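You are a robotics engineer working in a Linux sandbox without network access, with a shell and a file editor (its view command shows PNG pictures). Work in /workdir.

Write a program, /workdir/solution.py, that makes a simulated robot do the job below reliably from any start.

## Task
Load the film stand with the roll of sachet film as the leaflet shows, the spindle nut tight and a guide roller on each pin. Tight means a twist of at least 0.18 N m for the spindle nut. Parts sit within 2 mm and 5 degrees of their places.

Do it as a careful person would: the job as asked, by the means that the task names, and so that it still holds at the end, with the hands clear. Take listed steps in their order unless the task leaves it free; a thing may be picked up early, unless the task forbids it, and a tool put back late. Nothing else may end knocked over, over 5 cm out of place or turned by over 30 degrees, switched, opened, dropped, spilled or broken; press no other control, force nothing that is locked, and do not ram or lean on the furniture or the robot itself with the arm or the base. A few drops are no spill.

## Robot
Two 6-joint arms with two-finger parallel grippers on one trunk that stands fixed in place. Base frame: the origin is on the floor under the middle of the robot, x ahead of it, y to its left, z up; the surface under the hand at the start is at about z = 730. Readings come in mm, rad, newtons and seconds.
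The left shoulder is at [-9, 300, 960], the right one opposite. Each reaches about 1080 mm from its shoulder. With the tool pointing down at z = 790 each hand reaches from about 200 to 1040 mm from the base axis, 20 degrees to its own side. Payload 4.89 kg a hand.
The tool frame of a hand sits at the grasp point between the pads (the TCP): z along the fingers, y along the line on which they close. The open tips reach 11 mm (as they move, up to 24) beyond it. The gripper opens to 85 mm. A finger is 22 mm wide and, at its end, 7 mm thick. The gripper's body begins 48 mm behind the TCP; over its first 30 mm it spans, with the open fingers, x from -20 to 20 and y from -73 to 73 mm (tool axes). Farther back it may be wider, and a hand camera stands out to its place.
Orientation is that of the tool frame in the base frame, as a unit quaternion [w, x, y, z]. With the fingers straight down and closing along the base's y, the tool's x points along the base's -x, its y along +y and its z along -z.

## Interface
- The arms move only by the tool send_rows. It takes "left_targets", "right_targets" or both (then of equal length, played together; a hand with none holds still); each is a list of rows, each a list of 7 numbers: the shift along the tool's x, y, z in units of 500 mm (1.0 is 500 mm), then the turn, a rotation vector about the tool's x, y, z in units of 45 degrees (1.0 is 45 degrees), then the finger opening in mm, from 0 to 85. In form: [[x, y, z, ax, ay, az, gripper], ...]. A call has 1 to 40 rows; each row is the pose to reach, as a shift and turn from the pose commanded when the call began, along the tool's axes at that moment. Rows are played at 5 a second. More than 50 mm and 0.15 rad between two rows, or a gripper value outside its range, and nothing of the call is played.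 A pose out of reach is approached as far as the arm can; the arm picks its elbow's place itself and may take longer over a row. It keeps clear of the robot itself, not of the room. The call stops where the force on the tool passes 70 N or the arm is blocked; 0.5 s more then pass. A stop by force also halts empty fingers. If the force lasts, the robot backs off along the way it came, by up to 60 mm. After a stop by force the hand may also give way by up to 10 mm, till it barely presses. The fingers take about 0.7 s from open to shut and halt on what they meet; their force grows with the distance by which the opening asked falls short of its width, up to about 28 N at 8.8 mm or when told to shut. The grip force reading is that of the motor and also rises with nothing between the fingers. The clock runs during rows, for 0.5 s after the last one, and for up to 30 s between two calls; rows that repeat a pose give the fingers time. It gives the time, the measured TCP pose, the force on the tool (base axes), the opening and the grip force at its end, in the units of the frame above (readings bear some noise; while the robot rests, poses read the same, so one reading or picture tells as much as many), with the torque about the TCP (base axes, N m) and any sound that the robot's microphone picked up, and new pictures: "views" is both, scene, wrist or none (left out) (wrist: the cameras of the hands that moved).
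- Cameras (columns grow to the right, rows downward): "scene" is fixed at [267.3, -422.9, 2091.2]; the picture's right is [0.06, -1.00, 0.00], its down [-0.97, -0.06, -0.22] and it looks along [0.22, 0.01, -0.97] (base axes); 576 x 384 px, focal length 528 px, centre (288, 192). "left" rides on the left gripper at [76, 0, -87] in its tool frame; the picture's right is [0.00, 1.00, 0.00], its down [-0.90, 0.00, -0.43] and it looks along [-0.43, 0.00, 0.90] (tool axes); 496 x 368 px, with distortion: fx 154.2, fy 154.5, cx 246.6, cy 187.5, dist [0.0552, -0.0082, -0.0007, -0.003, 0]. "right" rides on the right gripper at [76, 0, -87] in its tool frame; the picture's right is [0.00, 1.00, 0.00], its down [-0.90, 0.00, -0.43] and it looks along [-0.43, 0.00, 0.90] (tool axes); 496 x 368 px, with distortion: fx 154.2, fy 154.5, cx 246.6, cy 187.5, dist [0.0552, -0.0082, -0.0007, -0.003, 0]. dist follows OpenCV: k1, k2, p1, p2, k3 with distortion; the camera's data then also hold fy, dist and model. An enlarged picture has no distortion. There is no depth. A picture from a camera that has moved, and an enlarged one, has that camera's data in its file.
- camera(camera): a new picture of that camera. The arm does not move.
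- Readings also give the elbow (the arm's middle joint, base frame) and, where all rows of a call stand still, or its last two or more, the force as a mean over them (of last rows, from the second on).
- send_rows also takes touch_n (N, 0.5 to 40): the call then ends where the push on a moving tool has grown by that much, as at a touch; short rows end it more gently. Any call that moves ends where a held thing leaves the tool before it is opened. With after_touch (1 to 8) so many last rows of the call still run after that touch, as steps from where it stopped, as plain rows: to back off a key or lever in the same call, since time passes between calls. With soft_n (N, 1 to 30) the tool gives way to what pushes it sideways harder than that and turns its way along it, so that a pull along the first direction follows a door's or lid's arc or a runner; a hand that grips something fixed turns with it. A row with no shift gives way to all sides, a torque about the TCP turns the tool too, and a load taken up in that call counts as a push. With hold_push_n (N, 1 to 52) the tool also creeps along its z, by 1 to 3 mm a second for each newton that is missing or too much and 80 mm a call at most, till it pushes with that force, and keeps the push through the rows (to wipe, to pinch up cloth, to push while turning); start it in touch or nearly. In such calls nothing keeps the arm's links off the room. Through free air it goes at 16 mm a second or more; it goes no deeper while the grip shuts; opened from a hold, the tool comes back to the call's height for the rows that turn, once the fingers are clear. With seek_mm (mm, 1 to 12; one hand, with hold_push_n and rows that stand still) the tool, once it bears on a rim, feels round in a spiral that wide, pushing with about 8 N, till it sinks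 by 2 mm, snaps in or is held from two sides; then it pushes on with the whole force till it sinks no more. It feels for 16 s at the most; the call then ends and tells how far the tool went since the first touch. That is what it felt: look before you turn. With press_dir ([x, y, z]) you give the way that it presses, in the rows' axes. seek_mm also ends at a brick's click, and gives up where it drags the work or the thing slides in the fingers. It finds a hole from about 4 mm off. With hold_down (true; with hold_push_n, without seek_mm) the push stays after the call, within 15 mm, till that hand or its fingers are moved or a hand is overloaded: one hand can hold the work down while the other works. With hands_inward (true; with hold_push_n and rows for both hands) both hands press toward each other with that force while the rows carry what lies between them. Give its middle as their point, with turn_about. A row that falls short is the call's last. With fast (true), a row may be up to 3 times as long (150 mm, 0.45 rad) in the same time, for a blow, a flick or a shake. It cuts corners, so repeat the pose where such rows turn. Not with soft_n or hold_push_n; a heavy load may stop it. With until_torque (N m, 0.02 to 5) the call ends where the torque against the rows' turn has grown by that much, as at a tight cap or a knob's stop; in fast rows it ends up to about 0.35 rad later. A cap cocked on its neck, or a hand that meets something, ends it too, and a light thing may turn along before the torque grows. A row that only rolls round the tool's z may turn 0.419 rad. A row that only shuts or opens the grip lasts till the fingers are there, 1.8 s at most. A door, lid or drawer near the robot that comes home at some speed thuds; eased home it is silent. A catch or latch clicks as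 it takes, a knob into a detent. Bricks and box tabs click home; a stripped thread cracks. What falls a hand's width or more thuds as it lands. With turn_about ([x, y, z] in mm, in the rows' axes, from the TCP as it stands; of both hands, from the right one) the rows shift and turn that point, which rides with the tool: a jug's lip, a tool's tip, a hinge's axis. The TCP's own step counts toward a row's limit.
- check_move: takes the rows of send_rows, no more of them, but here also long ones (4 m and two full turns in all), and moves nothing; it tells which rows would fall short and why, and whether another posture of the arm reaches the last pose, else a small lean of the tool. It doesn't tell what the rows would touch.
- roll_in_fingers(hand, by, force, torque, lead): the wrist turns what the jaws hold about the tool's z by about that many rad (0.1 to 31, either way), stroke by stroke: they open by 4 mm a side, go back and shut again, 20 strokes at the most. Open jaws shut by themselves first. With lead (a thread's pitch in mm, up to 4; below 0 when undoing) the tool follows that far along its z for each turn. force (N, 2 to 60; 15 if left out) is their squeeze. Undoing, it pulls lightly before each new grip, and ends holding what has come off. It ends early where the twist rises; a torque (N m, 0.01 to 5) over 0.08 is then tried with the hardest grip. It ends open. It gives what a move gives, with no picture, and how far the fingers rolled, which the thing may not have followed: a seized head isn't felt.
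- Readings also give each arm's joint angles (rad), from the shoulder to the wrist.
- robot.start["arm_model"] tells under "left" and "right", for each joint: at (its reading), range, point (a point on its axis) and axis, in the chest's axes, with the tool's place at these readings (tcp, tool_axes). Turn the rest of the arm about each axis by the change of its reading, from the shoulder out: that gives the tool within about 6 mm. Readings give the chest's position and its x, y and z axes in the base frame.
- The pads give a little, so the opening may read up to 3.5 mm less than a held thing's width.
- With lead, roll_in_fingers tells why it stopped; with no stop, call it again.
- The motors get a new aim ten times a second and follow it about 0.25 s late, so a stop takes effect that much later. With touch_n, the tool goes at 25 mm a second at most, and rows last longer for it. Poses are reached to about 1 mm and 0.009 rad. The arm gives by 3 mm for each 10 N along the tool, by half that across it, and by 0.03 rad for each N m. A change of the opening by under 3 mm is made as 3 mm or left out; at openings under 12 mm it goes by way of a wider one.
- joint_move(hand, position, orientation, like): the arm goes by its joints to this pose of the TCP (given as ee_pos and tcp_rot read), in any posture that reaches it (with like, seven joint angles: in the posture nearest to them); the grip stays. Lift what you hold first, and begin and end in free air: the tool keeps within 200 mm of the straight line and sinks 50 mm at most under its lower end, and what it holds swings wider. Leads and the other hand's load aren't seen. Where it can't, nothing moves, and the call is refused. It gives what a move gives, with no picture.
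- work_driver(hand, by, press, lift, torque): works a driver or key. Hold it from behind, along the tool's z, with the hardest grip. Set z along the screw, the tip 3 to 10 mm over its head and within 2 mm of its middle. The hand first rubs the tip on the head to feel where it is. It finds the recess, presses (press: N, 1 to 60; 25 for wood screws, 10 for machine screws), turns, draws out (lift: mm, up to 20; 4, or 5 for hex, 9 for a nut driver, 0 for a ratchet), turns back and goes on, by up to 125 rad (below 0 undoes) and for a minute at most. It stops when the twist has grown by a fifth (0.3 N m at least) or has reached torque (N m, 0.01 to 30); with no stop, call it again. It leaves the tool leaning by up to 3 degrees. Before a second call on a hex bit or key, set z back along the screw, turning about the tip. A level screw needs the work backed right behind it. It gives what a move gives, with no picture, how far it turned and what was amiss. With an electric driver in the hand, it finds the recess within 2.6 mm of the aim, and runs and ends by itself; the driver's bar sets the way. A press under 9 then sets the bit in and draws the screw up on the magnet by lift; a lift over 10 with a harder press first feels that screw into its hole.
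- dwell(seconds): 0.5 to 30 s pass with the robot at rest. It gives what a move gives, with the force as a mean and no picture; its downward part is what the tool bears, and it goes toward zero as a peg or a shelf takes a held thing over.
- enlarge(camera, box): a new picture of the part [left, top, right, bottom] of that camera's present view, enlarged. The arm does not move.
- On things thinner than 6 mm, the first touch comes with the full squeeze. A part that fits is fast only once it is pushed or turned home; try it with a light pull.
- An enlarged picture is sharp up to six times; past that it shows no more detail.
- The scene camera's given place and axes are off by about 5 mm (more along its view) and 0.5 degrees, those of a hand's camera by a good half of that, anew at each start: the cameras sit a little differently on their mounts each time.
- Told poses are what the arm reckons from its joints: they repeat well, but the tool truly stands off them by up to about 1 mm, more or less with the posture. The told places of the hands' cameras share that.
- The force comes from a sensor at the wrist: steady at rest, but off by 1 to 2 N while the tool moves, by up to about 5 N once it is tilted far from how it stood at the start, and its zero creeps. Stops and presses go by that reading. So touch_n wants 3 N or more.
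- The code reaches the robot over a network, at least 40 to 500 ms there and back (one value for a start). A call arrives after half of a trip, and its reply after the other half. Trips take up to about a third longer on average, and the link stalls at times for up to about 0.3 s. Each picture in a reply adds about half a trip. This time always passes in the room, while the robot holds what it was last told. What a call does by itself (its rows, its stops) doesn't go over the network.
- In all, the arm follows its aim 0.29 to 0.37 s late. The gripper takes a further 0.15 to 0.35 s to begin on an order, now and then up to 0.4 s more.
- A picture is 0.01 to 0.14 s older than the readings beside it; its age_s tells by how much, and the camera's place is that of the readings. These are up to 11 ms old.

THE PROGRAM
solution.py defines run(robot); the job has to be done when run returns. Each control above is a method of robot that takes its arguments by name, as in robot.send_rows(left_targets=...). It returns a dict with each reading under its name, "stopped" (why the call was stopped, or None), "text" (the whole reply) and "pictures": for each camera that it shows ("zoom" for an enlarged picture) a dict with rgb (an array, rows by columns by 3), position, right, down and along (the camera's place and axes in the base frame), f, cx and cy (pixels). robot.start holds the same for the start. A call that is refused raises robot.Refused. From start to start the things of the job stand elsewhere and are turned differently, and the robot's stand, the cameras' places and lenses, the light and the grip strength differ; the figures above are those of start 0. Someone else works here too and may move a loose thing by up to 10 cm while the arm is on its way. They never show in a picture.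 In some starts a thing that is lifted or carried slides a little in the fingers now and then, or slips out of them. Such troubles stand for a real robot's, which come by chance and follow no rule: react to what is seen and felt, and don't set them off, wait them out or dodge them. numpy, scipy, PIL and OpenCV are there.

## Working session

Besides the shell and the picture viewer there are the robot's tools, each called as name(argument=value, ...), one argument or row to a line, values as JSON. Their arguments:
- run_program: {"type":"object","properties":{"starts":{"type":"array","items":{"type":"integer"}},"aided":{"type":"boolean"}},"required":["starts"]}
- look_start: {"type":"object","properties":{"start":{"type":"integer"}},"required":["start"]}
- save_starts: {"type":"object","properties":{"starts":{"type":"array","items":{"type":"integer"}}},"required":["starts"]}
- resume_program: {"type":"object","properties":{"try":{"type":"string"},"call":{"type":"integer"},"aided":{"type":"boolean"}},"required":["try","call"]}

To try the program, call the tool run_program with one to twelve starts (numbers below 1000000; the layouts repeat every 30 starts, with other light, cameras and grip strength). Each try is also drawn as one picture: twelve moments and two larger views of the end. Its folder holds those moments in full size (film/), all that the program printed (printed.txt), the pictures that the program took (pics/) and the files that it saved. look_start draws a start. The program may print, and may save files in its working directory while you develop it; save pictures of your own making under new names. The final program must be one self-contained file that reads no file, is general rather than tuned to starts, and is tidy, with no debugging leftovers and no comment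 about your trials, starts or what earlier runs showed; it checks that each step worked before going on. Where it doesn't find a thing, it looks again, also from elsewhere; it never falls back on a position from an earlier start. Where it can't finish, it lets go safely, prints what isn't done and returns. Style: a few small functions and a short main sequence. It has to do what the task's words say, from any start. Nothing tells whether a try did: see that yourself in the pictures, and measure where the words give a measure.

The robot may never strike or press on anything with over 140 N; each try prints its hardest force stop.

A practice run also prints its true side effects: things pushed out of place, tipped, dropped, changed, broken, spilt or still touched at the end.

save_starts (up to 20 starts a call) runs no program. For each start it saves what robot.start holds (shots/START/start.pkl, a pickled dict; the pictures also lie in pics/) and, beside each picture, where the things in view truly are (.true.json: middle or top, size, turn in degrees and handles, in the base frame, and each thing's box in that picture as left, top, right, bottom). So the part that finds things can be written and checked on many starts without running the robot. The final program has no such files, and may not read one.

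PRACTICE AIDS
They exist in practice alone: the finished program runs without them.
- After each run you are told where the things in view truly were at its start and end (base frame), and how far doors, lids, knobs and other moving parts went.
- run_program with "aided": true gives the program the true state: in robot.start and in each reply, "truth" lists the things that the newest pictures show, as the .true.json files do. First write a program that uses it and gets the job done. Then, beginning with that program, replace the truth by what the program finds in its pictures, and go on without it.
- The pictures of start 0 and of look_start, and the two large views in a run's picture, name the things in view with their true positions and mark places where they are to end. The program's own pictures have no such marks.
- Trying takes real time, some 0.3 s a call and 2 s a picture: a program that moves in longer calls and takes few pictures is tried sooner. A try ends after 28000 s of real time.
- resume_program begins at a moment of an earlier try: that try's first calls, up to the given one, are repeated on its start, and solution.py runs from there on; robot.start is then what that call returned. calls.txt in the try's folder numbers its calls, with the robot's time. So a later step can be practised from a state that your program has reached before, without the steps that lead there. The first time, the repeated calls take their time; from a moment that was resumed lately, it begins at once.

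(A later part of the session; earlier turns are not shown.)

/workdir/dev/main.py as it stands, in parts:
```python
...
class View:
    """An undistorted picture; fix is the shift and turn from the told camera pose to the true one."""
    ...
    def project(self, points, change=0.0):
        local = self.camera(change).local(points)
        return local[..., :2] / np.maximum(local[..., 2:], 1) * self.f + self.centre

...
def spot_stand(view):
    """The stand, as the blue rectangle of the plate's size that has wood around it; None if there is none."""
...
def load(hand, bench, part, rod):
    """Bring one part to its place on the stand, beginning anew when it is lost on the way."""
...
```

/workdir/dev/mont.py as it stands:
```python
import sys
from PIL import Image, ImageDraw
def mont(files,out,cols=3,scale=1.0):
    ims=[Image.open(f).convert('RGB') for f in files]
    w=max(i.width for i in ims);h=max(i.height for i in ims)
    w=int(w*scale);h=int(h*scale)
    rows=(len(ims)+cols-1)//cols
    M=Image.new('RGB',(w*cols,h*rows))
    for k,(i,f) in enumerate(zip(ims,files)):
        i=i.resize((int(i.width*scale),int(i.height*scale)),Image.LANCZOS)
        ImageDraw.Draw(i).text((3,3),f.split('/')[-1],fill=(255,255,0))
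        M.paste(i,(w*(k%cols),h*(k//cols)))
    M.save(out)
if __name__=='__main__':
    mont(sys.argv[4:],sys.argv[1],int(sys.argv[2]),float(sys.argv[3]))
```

```bash
cd /workdir && python3 dev/sum.py 019; cut -c1-260 runs/019_start134/log.txt | tail -70
```

```text
134 | S([   53]       ! [ 635.4 -324.7  944.9] F [0.1 0.3 0.5] ['heard: thud']), ring z0.6, S([  125]       ! [ 635.1 -324.5  944.6] F [-0.2  0.3  0.9] ['heard: thud']), hub z0.7, S([  205]       ! [ 635.  -324.9  945.4] F [ 0.2 -0.4  0. ] ['heard: thud, thud']), T(a move was stopped: stopped in row 7 (right hand): the force@254), T(a move was stopped: stopped in row 7 (right hand): the force@312), T(a move was stopped: stopped in row 7 (right hand): the force@367), T(a move was stopped: stopped in row 7 (right hand): the force@417), T(a move was stopped: stopped in row 7 (right hand): the force@474), 484s
135 | S([   62]       ! [ 636.4 -424.4  945.2] F [0.2 0.9 0.7] ['heard: thud']), ring z0.3, S([  141]       ! [ 637.3 -425.8  944.4] F [0.2 0.8 0.6] ['heard: thud']), T(a move was stopped: stopped in row 5 (right hand): the held @170), hub z0.2, S([  260]       ! [ 633.7 -425.   944.9] F [-0.4 -0.1  0.5] ['heard: thud']), S(d', 'stopped in row 8 (right hand): the held thing left the tool; the commanded pose is now the measured one']), T(a move was stopped: stopped in row 8 (right hand): the held @290), roll z0.8, S([  367]       ! [ 635.9 -425.3  943.7] F [ 0.7 -0.5  0.4] ['heard: thud']), cone z0.3, S([  444]       ! [ 635.1 -424.5  944.5] F [-0.1  0.2  0.7] ['heard: thud']), nut slid4 z0.7, ROLL:6.109 3 the grip shut on nothing [635.2, -425.5, 874.0] [], T(the nut is not tight@1098), 1099s
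136 | S([   63]       ! [ 634.9 -425.   944.2] F [-0.5 -0.2  0.1] ['heard: thud']), T(the brake ring can't be gripped where it lies@76), T(the brake ring can't be gripped where it lies@76), T(the brake ring can't be gripped where it lies@86), T(the brake ring can't be gripped where it lies@86), T(the brake ring can't be gripped where it lies@97), T(the brake ring can't be gripped where it lies@97), S(d', 'stopped in row 8 (right hand): the held thing left the tool; the commanded pose is now the measured one']), T(a move was stopped: stopped in row 8 (right hand): the held @124), ring z0.6, S([  197]       ! [ 635.2 -424.6  945.3] F [ 0.2  0.5 -0.1] ['heard: thud']), hub z0.6, S([  268]       ! [ 635.6 -424.6  944.6] F [-0.4  0.4  0. ] ['heard: thud']), roll slid5 z0.7, S([  347]       ! [ 636.8 -424.3  943.7] F [-0.6 -0.5  0. ] ['heard: thud']), cone z0.1, S([  433]       ! [ 634.3 -424.1  946. ] F [-0.2 -0.3  0.4] ['heard: thud']), nut z8.3, tight, S([  711]       ! [ 608.8 -498.9  944.5] F [-0.2 -0.1 -0.3] ['heard: thud']), roller z1.6, roller z1.6, 812s
137 | S([   56]       ! [ 634.8 -326.1  945.4] F [ 0.5  0.6 -0.9] ['heard: thud']), ring z0.9, hub z0.6, roll z1., cone z-0., S([  262]       ! [ 635.  -326.   944.8] F [ 0.3  0.3 -0.8] ['heard: thud']), T(there is no room to turn the spindle nut over@284), T(there is no room to turn the spindle nut over@325), T(a move was stopped: stopped in row 4 (right hand): the held @367), T(there is no room to turn the spindle nut over@394), T(there is no room to turn the spindle nut over@438), 460s
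138 | S([   60]       ! [ 635.2 -375.1  944.3] F [-0.6  0.3 -0.2] ['heard: thud']), ring slid2 z0.6, S([  137]       ! [ 635.6 -374.6  944.8] F [ 0.   0.4 -0.2] ['heard: thud']), hub z0.4, S([  219]       ! [ 633.8 -374.4  944.5] F [-0.2 -0.5  0.4] ['heard: thud']), roll z1.3, S([  296]       ! [ 635.4 -374.5  945. ] F [-0.5 -0.1  0.3] ['heard: thud']), T(the clamping cone can't be gripped where it lies@306), T(the clamping cone can't be gripped where it lies@306), T(the clamping cone can't be gripped where it lies@315), T(the clamping cone can't be gripped where it lies@315), T(the clamping cone can't be gripped where it lies@325), T(the clamping cone can't be gripped where it lies@325), T(the clamping cone can't be gripped where it lies@335), T(the clamping cone can't be gripped where it lies@335), T(the clamping cone can't be gripped where it lies@344), T(the clamping cone can't be gripped where it lies@344), 352s
139 | T(the brake ring is no longer where it was seen@60), ring z0.4, hub z0.5, cone z0.1, nut z8.5, tight, S([  553]       ! [ 610.2 -450.7  945.8] F [-0.3  0.   0.1] ['heard: thud']), roller z1.7, roller z1.6, 658s
[  402]       ! [741.2  89.2 990.9] F [0.5 0.1 0.2] ['stops so far: 3, the hardest at 70 N']
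[  402]    survey#97 
[  405]       ! [ 740.5 -209.9  989.1] F [0.1 0.1 0.6] ['stops so far: 3, the hardest at 70 N']
[  405]    survey#98 roller 1.01 [ 748 -236  771] t0
[  408]       ! [ 742.4 -510.3  990.2] F [ 0.   0.  -0.1] ['stops so far: 3, the hardest at 70 N']
[  408]    survey#99 nut 1.03 [ 711 -539  748] t0; nut 0.74 [ 747 -241  754] t90
[  411]       ! [ 742.3 -809.3  989.4] F [0.6 1.  0.3] ['stops so far: 3, the hardest at 70 N']
[  411]    survey#100 
[  414]       ! [ 533.4 -845.1  990.2] F [0.6 1.1 0.9] ['stops so far: 3, the hardest at 70 N']
[  415]       ! [ 532.5 -846.   990.3] F [0.6 1.6 0.7] ['stops so far: 3, the hardest at 70 N']
[  415]    survey#101 nut 0.92 [ 709 -539  748] t0; roll 0.57 [  620 -1101   770] t42
[  417]       ! [  573.1 -1006.8   991.6] F [1.  1.2 1.3] ['stops so far: 4, the hardest at 70 N', 'stopped in row 7 (right hand): the force on the tool passed its limit at 70 N (the readings are from after the stop); the commanded pose is now the measured one
[  417] TROUBLE in find_part : a move was stopped: stopped in row 7 (right hand): the force on the tool passed its limit at 70 N (the readings are from after the stop); the commanded pose is now the measured one
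[  418]       ! [  572.9 -1006.2   989.9] F [-0.7  6.3 -0.7] ['stops so far: 4, the hardest at 70 N']
[  423]       ! [ 633.8 -326.   946.9] F [ 0.3 -0.2  0.9] ['stops so far: 4, the hardest at 70 N']
[  424]       ! [ 635.4 -325.1  911.2] F [0.1 0.1 0.7] ['stops so far: 4, the hardest at 70 N']
[  424]    fit#102 film roll None 
[  424]    fit#103 film roll None 
[  424]    fit#104 film roll None 
[  424]    fit#105 film roll None 
[  424]    fit#106 film roll None 
[  424] on rod film roll None
[  426]       ! [ 635.5 -325.1  944.7] F [0.4 0.9 0. ] ['stops so far: 4, the hardest at 70 N']
[  428]       ! [ 621.4 -359.5  990.1] F [1.  0.1 0.5] ['stops so far: 4, the hardest at 70 N']
[  429]       ! [ 621.8 -360.5  989.2] F [-0.3  0.7  0.9] ['stops so far: 4, the hardest at 70 N']
[  429]    survey#107 nut 1.01 [ 712 -539  748] t0; cone 0.91 [ 456 -330  750] t42; roller 0.72 [ 737 -242  772] t20; nut 0.70 [ 751 -233  754] t90
[  432]       ! [622.  -59.9 987.7] F [-0.3  0.2  0.6] ['stops so far: 4, the hardest at 70 N']
[  433]       ! [621.5 -60.2 989.9] F [0.1 0.  0.8] ['stops so far: 4, the hardest at 70 N']
[  433]    survey#108 roller 0.68 [ 739 -230  772] t20; roller 0.65 [472 -42 771] t0; nut 0.63 [467 -39 754] t90
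[  438]       ! [ 621.9 -660.3  991.2] F [-0.2  1.5  0.4] ['stops so far: 4, the hardest at 70 N']
[  439]       ! [ 622.7 -659.5  990.3] F [0.3 0.7 0.5] ['stops so far: 4, the hardest at 70 N']
[  439]    survey#109 nut 1.00 [ 711 -539  748] t0; nut 0.59 [ 811 -347  744] t65
[  442]       ! [ 392.6 -661.1  988.5] F [0.5 0.5 1.6] ['stops so far: 4, the hardest at 70 N']
[  443]       ! [ 392.5 -661.2  989.5] F [0.5 1.7 1. ] ['stops so far: 4, the hardest at 70 N']
[  443]    survey#110 
[  446]       ! [ 390.  -359.6  989.4] F [-0.3  0.6  0.9] ['stops so far: 4, the hardest at 70 N']
[  447]       ! [ 391.3 -361.2  990.5] F [0.1 0.1 1. ] ['stops so far: 4, the hardest at 70 N']
[  447]    survey#111 cone 0.96 [ 455 -326  750] t180
[  450]       ! [391.8 -60.4 991. ] F [0.5 0.8 0.4] ['stops so far: 4, the hardest at 70 N']
[  451]       ! [392.  -60.5 990.3] F [0.3 0.4 0.7] ['stops so far: 4, the hardest at 70 N']
[  451]    survey#112 roller 0.99 [472 -42 771] t0; cone 0.96 [ 455 -327  750] t180
[  455]       ! [740.4  89.2 987.3] F [ 0.3  0.2 -0.1] ['stops so far: 4, the hardest at 70 N']
[  456]       ! [740.6  90.2 990.1] F [-0.3  0.5  0.9] ['stops so far: 4, the hardest at 70 N']
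[  456]    survey#113 
[  458]       ! [ 740.6 -210.3  989.9] F [0.5 0.9 0.7] ['stops so far: 4, the hardest at 70 N']
[  460]       ! [ 741.7 -209.7  990. ] F [0.2 0.9 0.7] ['stops so far: 4, the hardest at 70 N']
[  460]    survey#114 roller 1.02 [ 748 -236  771] t0
[  463]       ! [ 742.  -509.3  988.4] F [0.  1.2 1.2] ['stops so far: 4, the hardest at 70 N']
[  464]       ! [ 742.  -509.   989.4] F [0.1 1.7 1.2] ['stops so far: 4, the hardest at 70 N']
[  464]    survey#115 nut 1.04 [ 712 -540  748] t0
[  467]       ! [ 743.2 -810.6  988.4] F [0.2 1.4 0.3] ['stops so far: 4, the hardest at 70 N']
[  468]       ! [ 742.7 -809.7  989.8] F [0.4 0.4 0.5] ['stops so far: 4, the hardest at 70 N']
[  468]    survey#116 
[  470]       ! [ 532.8 -845.2  990.1] F [-0.4  0.9  1. ] ['stops so far: 4, the hardest at 70 N']
[  472]       ! [ 533.1 -845.1  990.1] F [-0.1  0.9  0.7] ['stops so far: 4, the hardest at 70 N']
[  472]    survey#117 nut 0.90 [ 709 -539  748] t0; roll 0.55 [  621 -1102   770] t42
[  474]       ! [  574.  -1012.1   990.9] F [-0.7  5.6  3.1] ['stops so far: 5, the hardest at 70 N', 'stopped in row 7 (right hand): the force on the tool passed its limit at 70 N (the readings are from after the stop); the commanded pose is now the measured 
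[  474] TROUBLE in find_part : a move was stopped: stopped in row 7 (right hand): the force on the tool passed its limit at 70 N (the readings are from after the stop); the commanded pose is now the measured one
[  476]       ! [  573.7 -1007.1   988. ] F [-0.3 10.5 -3.2] ['stops so far: 5, the hardest at 70 N']
[  481]       ! [ 633.3 -327.4  946.8] F [0.4 1.4 0.9] ['stops so far: 5, the hardest at 70 N']
[  482]       ! [ 635.9 -325.4  910.9] F [-0.5  1.6  0.6] ['stops so far: 5, the hardest at 70 N']
[  482]    fit#118 film roll None 
[  482]    fit#119 film roll None 
[  482]    fit#120 film roll None 
[  482]    fit#121 film roll None 
[  482]    fit#122 film roll None 
[  482] on rod film roll None
[  482] TROUBLE in load : a move was stopped: stopped in row 7 (right hand): the force on the tool passed its limit at 70 N (the readings are from after the stop); the commanded pose is now the measured one
[  484]       ! [ 635.9 -325.4  944.6] F [-0.3  1.   0.4] ['stops so far: 5, the hardest at 70 N']
[  484] END cpu 48
```

```bash
cd /workdir && cut -c1-260 runs/019_start136/log.txt | head -80; echo ......; cut -c1-260 runs/019_start138/log.txt | tail -40
```

```text
[   24]       ! [ 635.4 -424.7  880. ] F [0.3 0.1 0.7] ['stopped in row 9 (right hand): the force..']
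[   28] stand [ 635.1 -424.8  753.7] yaw 0.02 fix [ 2.8 -3.   1. ]
[   32]    survey#1 cone 1.03 [ 667 -667  750] t0; roll 0.97 [ 494 -524  777] t20; roller 0.93 [ 733 -182  771] t0
[   36]    survey#2 roller 1.02 [ 735 -181  771] t0; ring 0.96 [ 470 -152  744] t0; hub 0.95 [ 663 -144  750] t0; roller 0.95 [533 -29 771] t0
[   39]    survey#3 roller 0.98 [534 -29 771] t0; ring 0.93 [ 470 -152  744] t0; hub 0.92 [ 664 -144  750] t0
[   39]    fit#4 brake ring [ 470.1 -151.8  742.1] tilt 9.3 agr 0.90 d [ 0.2  0.2 -1.6]
[   39] grasp brake ring [ 470.1 -151.8  742.1] tilt 9.3 tool z [0.16, -0.01, -0.99] y [0.0, 1.0, -0.01] open 52.0 room 65.6 head 0.7
[   44]    fit#5 brake ring [ 469.  -152.   744.5] tilt 0.2 agr 0.85 d [-1.1 -0.2  2.3]
[   44] grasp brake ring [ 469.  -152.   743.7] tilt 0.0 tool z [-0.0, -0.0, -1.0] y [-0.0, 1.0, -0.0] open 52.0 room 58.5 head 1.5
[   49]    fit#6 brake ring [ 468.8 -151.9  744.3] tilt 0.3 agr 0.82 d [-0.2  0.2  0.6]
[   56] picked gap 35.7 force 27.5
[   63]       ! [ 634.9 -425.   944.2] F [-0.5 -0.2  0.1] ['heard: thud']
[   63] TESTDROP brake ring 13 16
[   66]    fit#7 brake ring None 
[   66]    fit#8 brake ring None 
[   66]    fit#9 brake ring None 
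[   66]    fit#10 brake ring None 
[   66]    fit#11 brake ring None 
[   66]    fit#12 brake ring None 
[   66] on rod brake ring None
[   72]    survey#13 cone 1.03 [ 667 -667  750] t0; roll 0.96 [ 498 -521  771] t0; roller 0.93 [ 733 -181  771] t0; ring 0.87 [ 617 -392  758] t0; nut 0.60 [ 823 -457  742] t42
[   76]    survey#14 roller 1.03 [ 735 -179  771] t0; hub 0.96 [ 663 -142  750] t0; ring 0.89 [ 616 -392  758] t0; cone 0.75 [ 669 -655  754] t42; ring 0.71 [ 485 -538  758] t90; roll 0.65 [ 499 -518  771] t0
[   76]    fit#15 brake ring [ 616.7 -392.   756.4] tilt 8.7 agr 0.91 d [ 0.4  0.1 -1.3]
[   76] TROUBLE in plan_grasp : the brake ring can't be gripped where it lies
[   76] TROUBLE in pick : the brake ring can't be gripped where it lies
[   82]    fit#16 brake ring None 
[   82]    fit#17 brake ring None 
[   82]    fit#18 brake ring None 
[   82]    fit#19 brake ring None 
[   82]    fit#20 brake ring None 
[   82]    fit#21 brake ring None 
[   82] on rod brake ring None
[   86]    survey#22 roller 1.02 [ 735 -179  771] t0; hub 0.97 [ 663 -142  750] t0; ring 0.88 [ 616 -392  758] t0; cone 0.74 [ 665 -654  754] t42; ring 0.71 [ 485 -539  758] t65; roll 0.65 [ 499 -518  771] t0; nut 0.52 [ 827 -458  742] t42
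[   86]    fit#23 brake ring [ 616.7 -392.3  756.7] tilt 9.9 agr 0.97 d [ 0.3 -0.2 -1. ]
[   86] TROUBLE in plan_grasp : the brake ring can't be gripped where it lies
[   86] TROUBLE in pick : the brake ring can't be gripped where it lies
[   92]    fit#24 brake ring None 
[   92]    fit#25 brake ring None 
[   92]    fit#26 brake ring None 
[   92]    fit#27 brake ring None 
[   92]    fit#28 brake ring None 
[   92]    fit#29 brake ring None 
[   92] on rod brake ring None
[   97]    survey#30 roller 1.02 [ 735 -179  771] t0; hub 0.96 [ 663 -142  750] t0; ring 0.88 [ 616 -392  758] t0; cone 0.76 [ 664 -655  754] t42; ring 0.68 [ 485 -538  758] t90; roll 0.65 [ 499 -518  771] t0
[   97]    fit#31 brake ring [ 616.7 -392.1  756.5] tilt 9.4 agr 0.93 d [ 0.5 -0.1 -1.2]
[   97] TROUBLE in plan_grasp : the brake ring can't be gripped where it lies
[   97] TROUBLE in pick : the brake ring can't be gripped where it lies
[  103]    fit#32 brake ring None 
[  103]    fit#33 brake ring None 
[  103]    fit#34 brake ring None 
[  103]    fit#35 brake ring None 
[  103]    fit#36 brake ring None 
[  103]    fit#37 brake ring None 
[  103] on rod brake ring None
[  108]    survey#38 roller 1.01 [ 735 -179  771] t0; hub 0.95 [ 663 -142  750] t0; ring 0.87 [ 616 -392  758] t0; cone 0.77 [ 665 -654  754] t42; ring 0.70 [ 485 -539  758] t65; roll 0.65 [ 500 -518  771] t0
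[  108]    fit#39 brake ring [ 616.5 -392.1  756.7] tilt 6.4 agr 0.84 d [ 0.1  0.1 -1. ]
[  108] grasp brake ring [ 616.5 -392.1  756.7] tilt 6.4 tool z [0.11, 0.0, -0.99] y [0.26, 0.97, 0.03] open 52.0 room 5.3 head 1.0
[  114]    fit#40 brake ring [ 615.4 -392.3  758.2] tilt 0.4 agr 0.85 d [-1.1 -0.2  1.6]
[  121] picked gap 35.7 force 27.6
[  121]    mount plan (0, np.float64(73.0))
[  124]       ! [ 615.2 -391.7  940.2] F [-0.1 -0.1 -0.1] ['heard: thud', 'stopped in row 8 (right hand): the held thing left the tool; the commanded pose is now the measured one']
[  124] TROUBLE in mount : a move was stopped: stopped in row 8 (right hand): the held thing left the tool; the commanded pose is now the measured one
[  127]    fit#41 brake ring None 
[  127]    fit#42 brake ring None 
[  127]    fit#43 brake ring None 
[  127]    fit#44 brake ring None 
[  127]    fit#45 brake ring None 
[  127]    fit#46 brake ring None 
[  127] on rod brake ring None
[  133]    survey#47 cone 1.03 [ 667 -667  750] t0; roll 0.98 [ 498 -521  771] t0; roller 0.94 [ 733 -181  771] t0; ring 0.93 [ 573 -364  755] t42
[  137]    survey#48 roll 0.97 [ 498 -522  771] t0; hub 0.94 [ 664 -142  750] t0; ring 0.94 [ 573 -363  758] t0; roller 0.68 [ 725 -186  772] t20; nut 0.62 [ 484 -144  754] t90
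[  137]    fit#49 brake ring [ 574.  -363.3  752.2] tilt 28.4 agr 0.92 d [ 1.  -0.2 -5.5]
[  137] grasp brake ring [ 574.  -363.3  752.2] tilt 28.4 tool z [0.48, -0.0, -0.88] y [0.0, 1.0, -0.0] open 52.0 room 54.5 head 1.5
[  142]    fit#50 brake ring [ 573.6 -363.7  752.6] tilt 29.3 agr 0.84 d [-0.4 -0.4  0.4]
[  149] picked gap 35.7 force 28.1
[  149]    mount plan (0, np.float64(71.0))
[  156]    fit#51 brake ring [ 635.2 -424.6  884. ] tilt 0.5 agr 0.73 d [-0.4  0.1 -0.7]
[  156]    held [ 0.4  0.1 21.7] axis [-0.004, 0.012, -1.0] change [0.4 0.1 0.7]
[  158]    fit#52 brake ring [ 635.2 -425.4  863. ] tilt 0.2 agr 0.69 d [ 0.1  0.  -0.1]
[  158]    held [ 0.4  0.1 21.8] axis [-0.004, 0.013, -1.0] change [-0.1  0.   0.1]
......
[  298]    fit#51 clamping cone None 
[  298] on rod clamping cone None
[  302]    survey#52 nut 1.00 [ 600 -550  748] t0; cone 0.93 [ 524 -385  750] t0; roller 0.74 [ 755 -185  772] t20
[  306]    survey#53 cone 0.99 [ 521 -384  750] t0; nut 0.95 [ 600 -549  748] t0
[  306]    fit#54 clamping cone [ 522.6 -383.6  750.3] tilt 179.7 agr 0.79 d [1.1 0.  0. ]
[  306] TROUBLE in plan_grasp : the clamping cone can't be gripped where it lies
[  306] TROUBLE in pick : the clamping cone can't be gripped where it lies
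[  312]    fit#55 clamping cone None 
[  312]    fit#56 clamping cone None 
[  312] on rod clamping cone None
[  315]    survey#57 cone 0.98 [ 521 -384  750] t0; nut 0.95 [ 600 -550  748] t0
[  315]    fit#58 clamping cone [ 522.6 -383.6  749.8] tilt 179.4 agr 0.78 d [ 1.3  0.2 -0.5]
[  315] TROUBLE in plan_grasp : the clamping cone can't be gripped where it lies
[  315] TROUBLE in pick : the clamping cone can't be gripped where it lies
[  321]    fit#59 clamping cone None 
[  321]    fit#60 clamping cone None 
[  321] on rod clamping cone None
[  325]    survey#61 cone 0.99 [ 521 -384  750] t0; nut 0.94 [ 600 -550  748] t0
[  325]    fit#62 clamping cone [ 522.5 -383.6  750.1] tilt 179.5 agr 0.84 d [ 1.1  0.1 -0.2]
[  325] TROUBLE in plan_grasp : the clamping cone can't be gripped where it lies
[  325] TROUBLE in pick : the clamping cone can't be gripped where it lies
[  331]    fit#63 clamping cone None 
[  331]    fit#64 clamping cone None 
[  331] on rod clamping cone None
[  335]    survey#65 cone 0.99 [ 521 -384  750] t0; nut 0.94 [ 600 -550  748] t0
[  335]    fit#66 clamping cone [ 522.6 -383.8  750.1] tilt 179.4 agr 0.82 d [ 1.2 -0.1 -0.2]
[  335] TROUBLE in plan_grasp : the clamping cone can't be gripped where it lies
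[  335] TROUBLE in pick : the clamping cone can't be gripped where it lies
[  340]    fit#67 clamping cone None 
[  340]    fit#68 clamping cone None 
[  340] on rod clamping cone None
[  344]    survey#69 cone 0.99 [ 521 -384  750] t0; nut 0.95 [ 600 -550  748] t0
[  344]    fit#70 clamping cone [ 522.4 -383.6  750. ] tilt 179.4 agr 0.82 d [ 1.1  0.2 -0.3]
[  344] TROUBLE in plan_grasp : the clamping cone can't be gripped where it lies
[  344] TROUBLE in pick : the clamping cone can't be gripped where it lies
[  349]    fit#71 clamping cone None 
[  349]    fit#72 clamping cone None 
[  349] on rod clamping cone None
[  349] TROUBLE in load : the clamping cone can't be gripped where it lies
[  352] END cpu 27
```

View /workdir/start0/pics/000_scene.png

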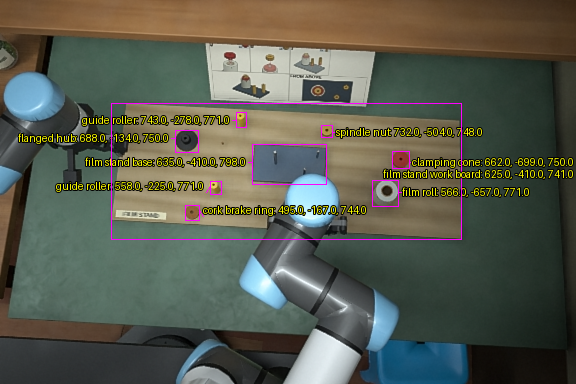

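```bash
cd /workdir && ls runs/019_start134 | head -20; ls runs/019_start134/film; ls runs/019_start134/ov_10[01]* runs/019_start134/ov_117*; ls shots | head -40
```

```text
bf_003.pkl
bf_004.pkl
bf_005.pkl
bf_006.pkl
bf_007.pkl
bf_008.pkl
bf_009.pkl
bf_010.pkl
bf_013.pkl
bf_014.pkl
bf_015.pkl
bf_016.pkl
bf_017.pkl
bf_019.pkl
bf_020.pkl
bf_021.pkl
bf_022.pkl
bf_023.pkl
bf_024.pkl
bf_025.pkl
00_0s.png
01_24s.png
02_49s.png
03_73s.png
04_98s.png
05_125s.png
06_164s.png
07_206s.png
08_260s.png
09_325s.png
10_405s.png
11_484s.png
runs/019_start134/ov_100_survey.jpg
runs/019_start134/ov_101_survey.jpg
runs/019_start134/ov_117_survey.jpg
0
1
10
11
12
13
14
15
16
17
18
19
2
20
21
22
23
24
25
26
27
28
29
3
4
5
6
7
8
9
```

```bash
cd /workdir && python3 dev/mont.py dev/m.png 2 1.0 runs/019_start134/ov_101_survey.jpg runs/019_start134/ov_100_survey.jpg runs/019_start134/film/08_260s.png runs/019_start134/film/11_484s.png; ls shots/0 shots/0/pics; python3 dev/mont.py dev/m2.png 5 0.6 $(for s in $(seq 0 29); do ls shots/$s/pics/*scene.png; done)
```

```text
shots/0:
pics
start.pkl

shots/0/pics:
000_left.json
000_left.png
000_left.true.json
000_right.json
000_right.png
000_right.true.json
000_scene.json
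000_scene.png
000_scene.true.json
```

View /workdir/dev/m.png

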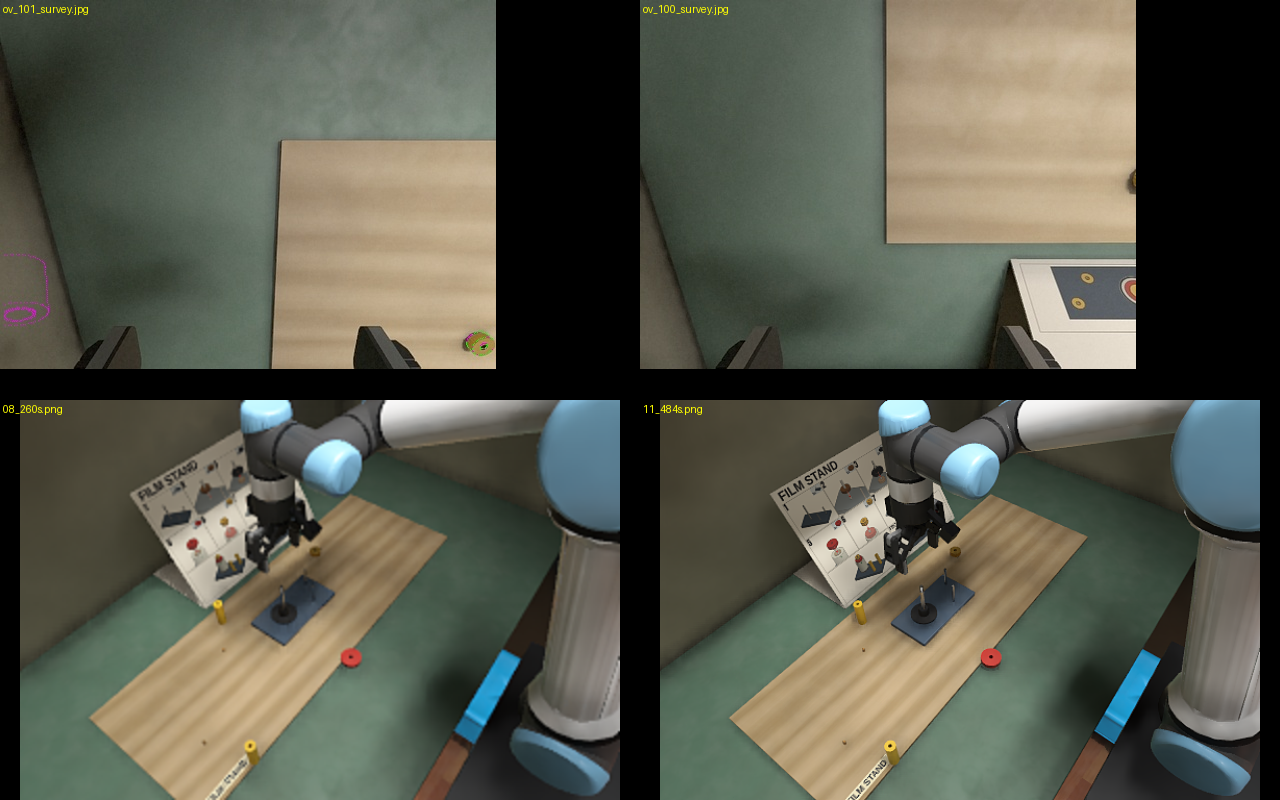

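View /workdir/dev/m2.png

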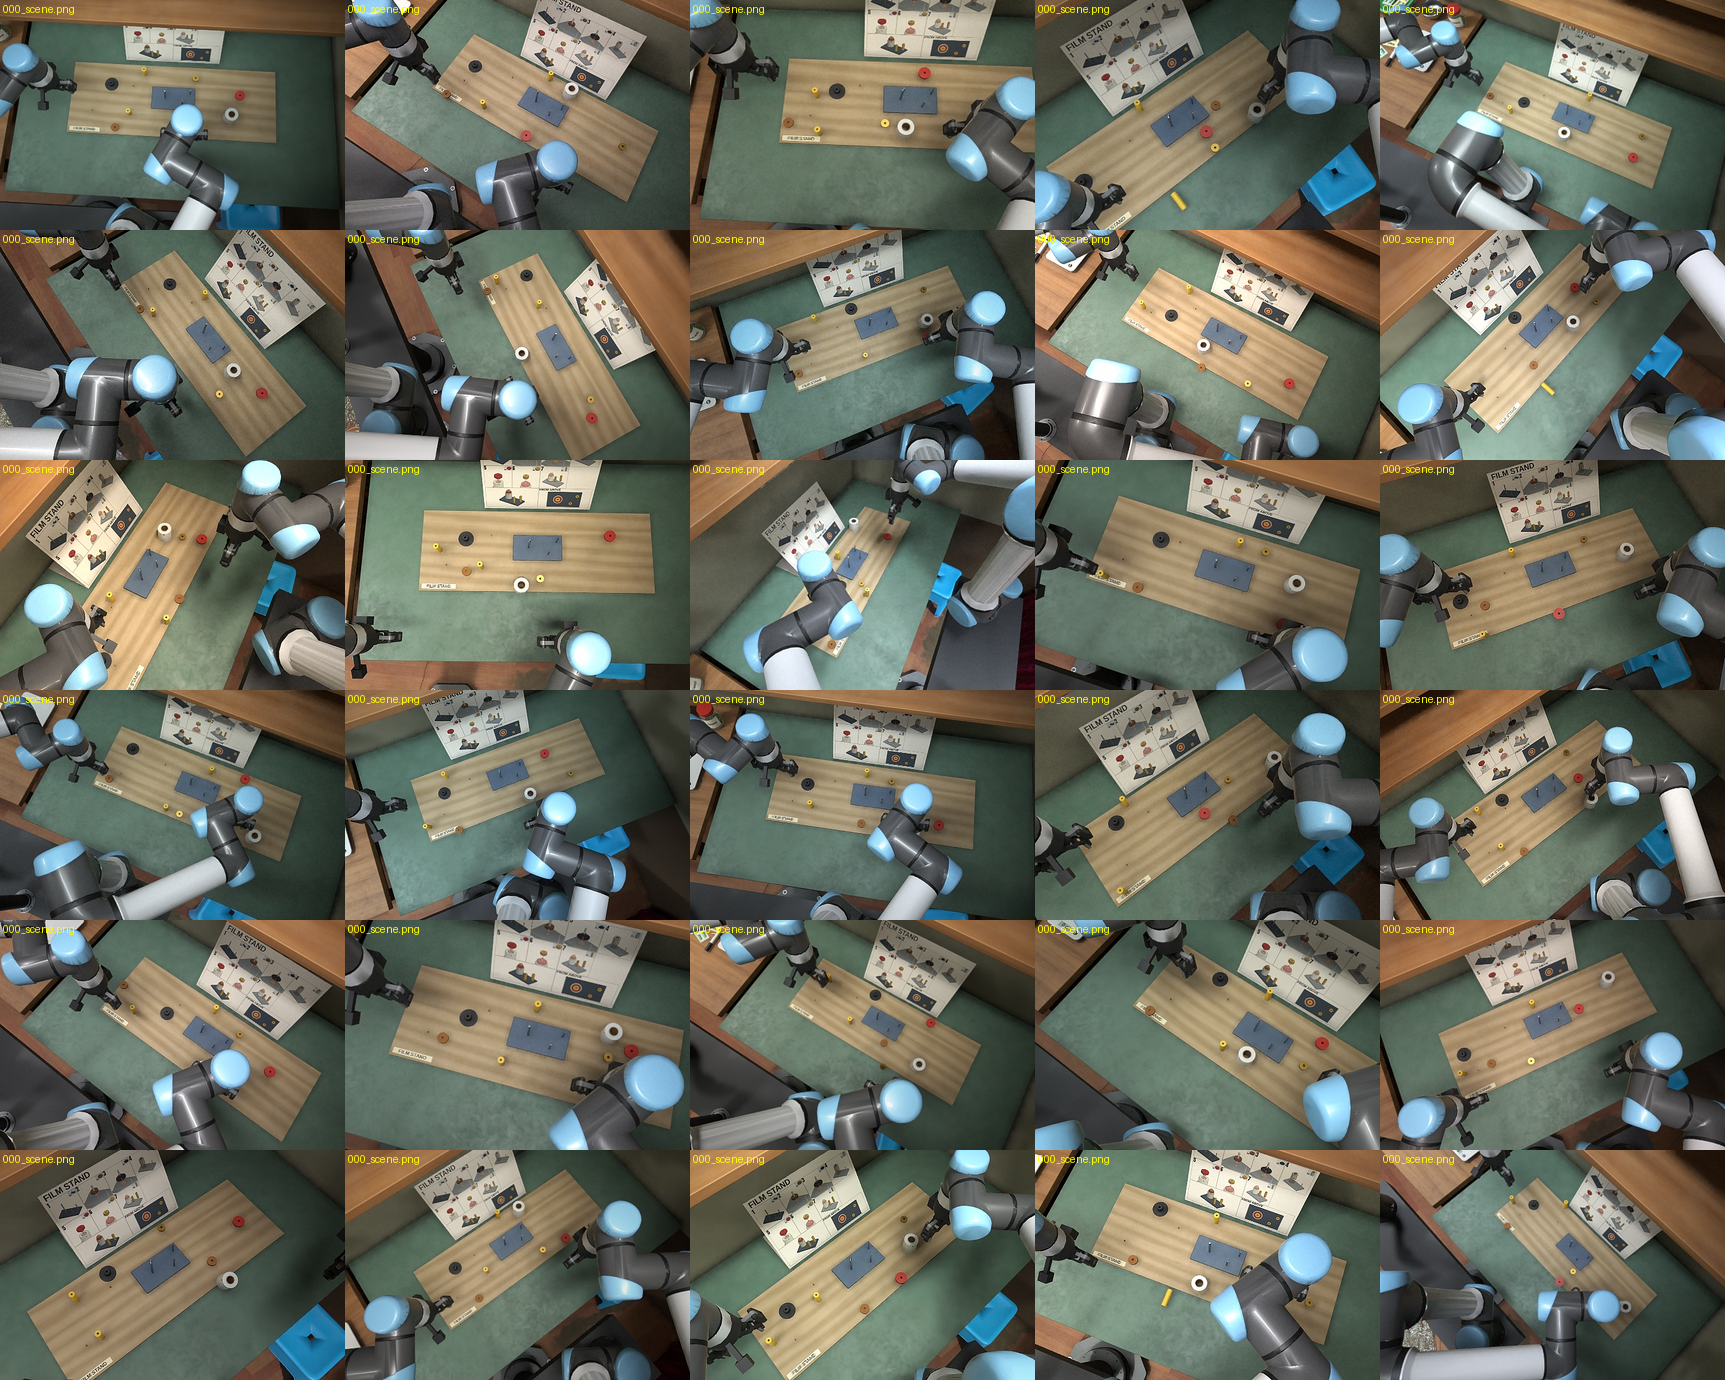

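```bash
cd /workdir && cat > dev/ortho.py <<'E'
import sys,pickle,json,numpy as np,cv2
sys.path.insert(0,'dev')
import main as M
tiles=[]
for s in map(int,sys.argv[1:]):
    st=pickle.load(open(f'shots/{s}/start.pkl','rb'))
    v=M.View(st['pictures']['scene'])
    T=json.load(open(f'shots/{s}/pics/000_scene.true.json'))
    stand=M.spot_stand(v)
    xs=np.arange(1100,50,-3.);ys=np.arange(450,-1300,-3.)
    P=np.stack([*np.meshgrid(xs,ys,indexing='ij'),np.full((len(xs),len(ys)),730.)],-1)
    px=v.project(P).astype(np.float32)
    im=cv2.remap((255*(v.rgb/255)**.6).astype(np.uint8),px,None,cv2.INTER_LINEAR)[...,::-1].copy()
    for y in range(400,-1300,-100):
        u=int((450-y)/3);cv2.line(im,(u,0),(u,8),(0,255,255),1);cv2.putText(im,str(y//100),(u-8,20),0,.35,(0,255,255))
    for x in range(1000,50,-100):
        u=int((1100-x)/3);cv2.line(im,(0,u),(8,u),(0,255,255),1);cv2.putText(im,str(x//100),(10,u+4),0,.35,(0,255,255))
    cv2.line(im,(int((450+1080)/3),0),(int((450+1080)/3),400),(0,0,255),1)
    cv2.putText(im,'%d %s'%(s,None if stand is None else stand.at[:2].round()),(200,340),0,.5,(255,255,255))
    tiles.append(im)
while len(tiles)%3: tiles.append(0*tiles[0])
cv2.imwrite('dev/m.png',np.vstack([np.hstack(tiles[i:i+3]) for i in range(0,len(tiles),3)]))
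E
python3 dev/ortho.py 0 4 7 8 11 12 14 16 17 22 24 29
```

```text
(no output)
```

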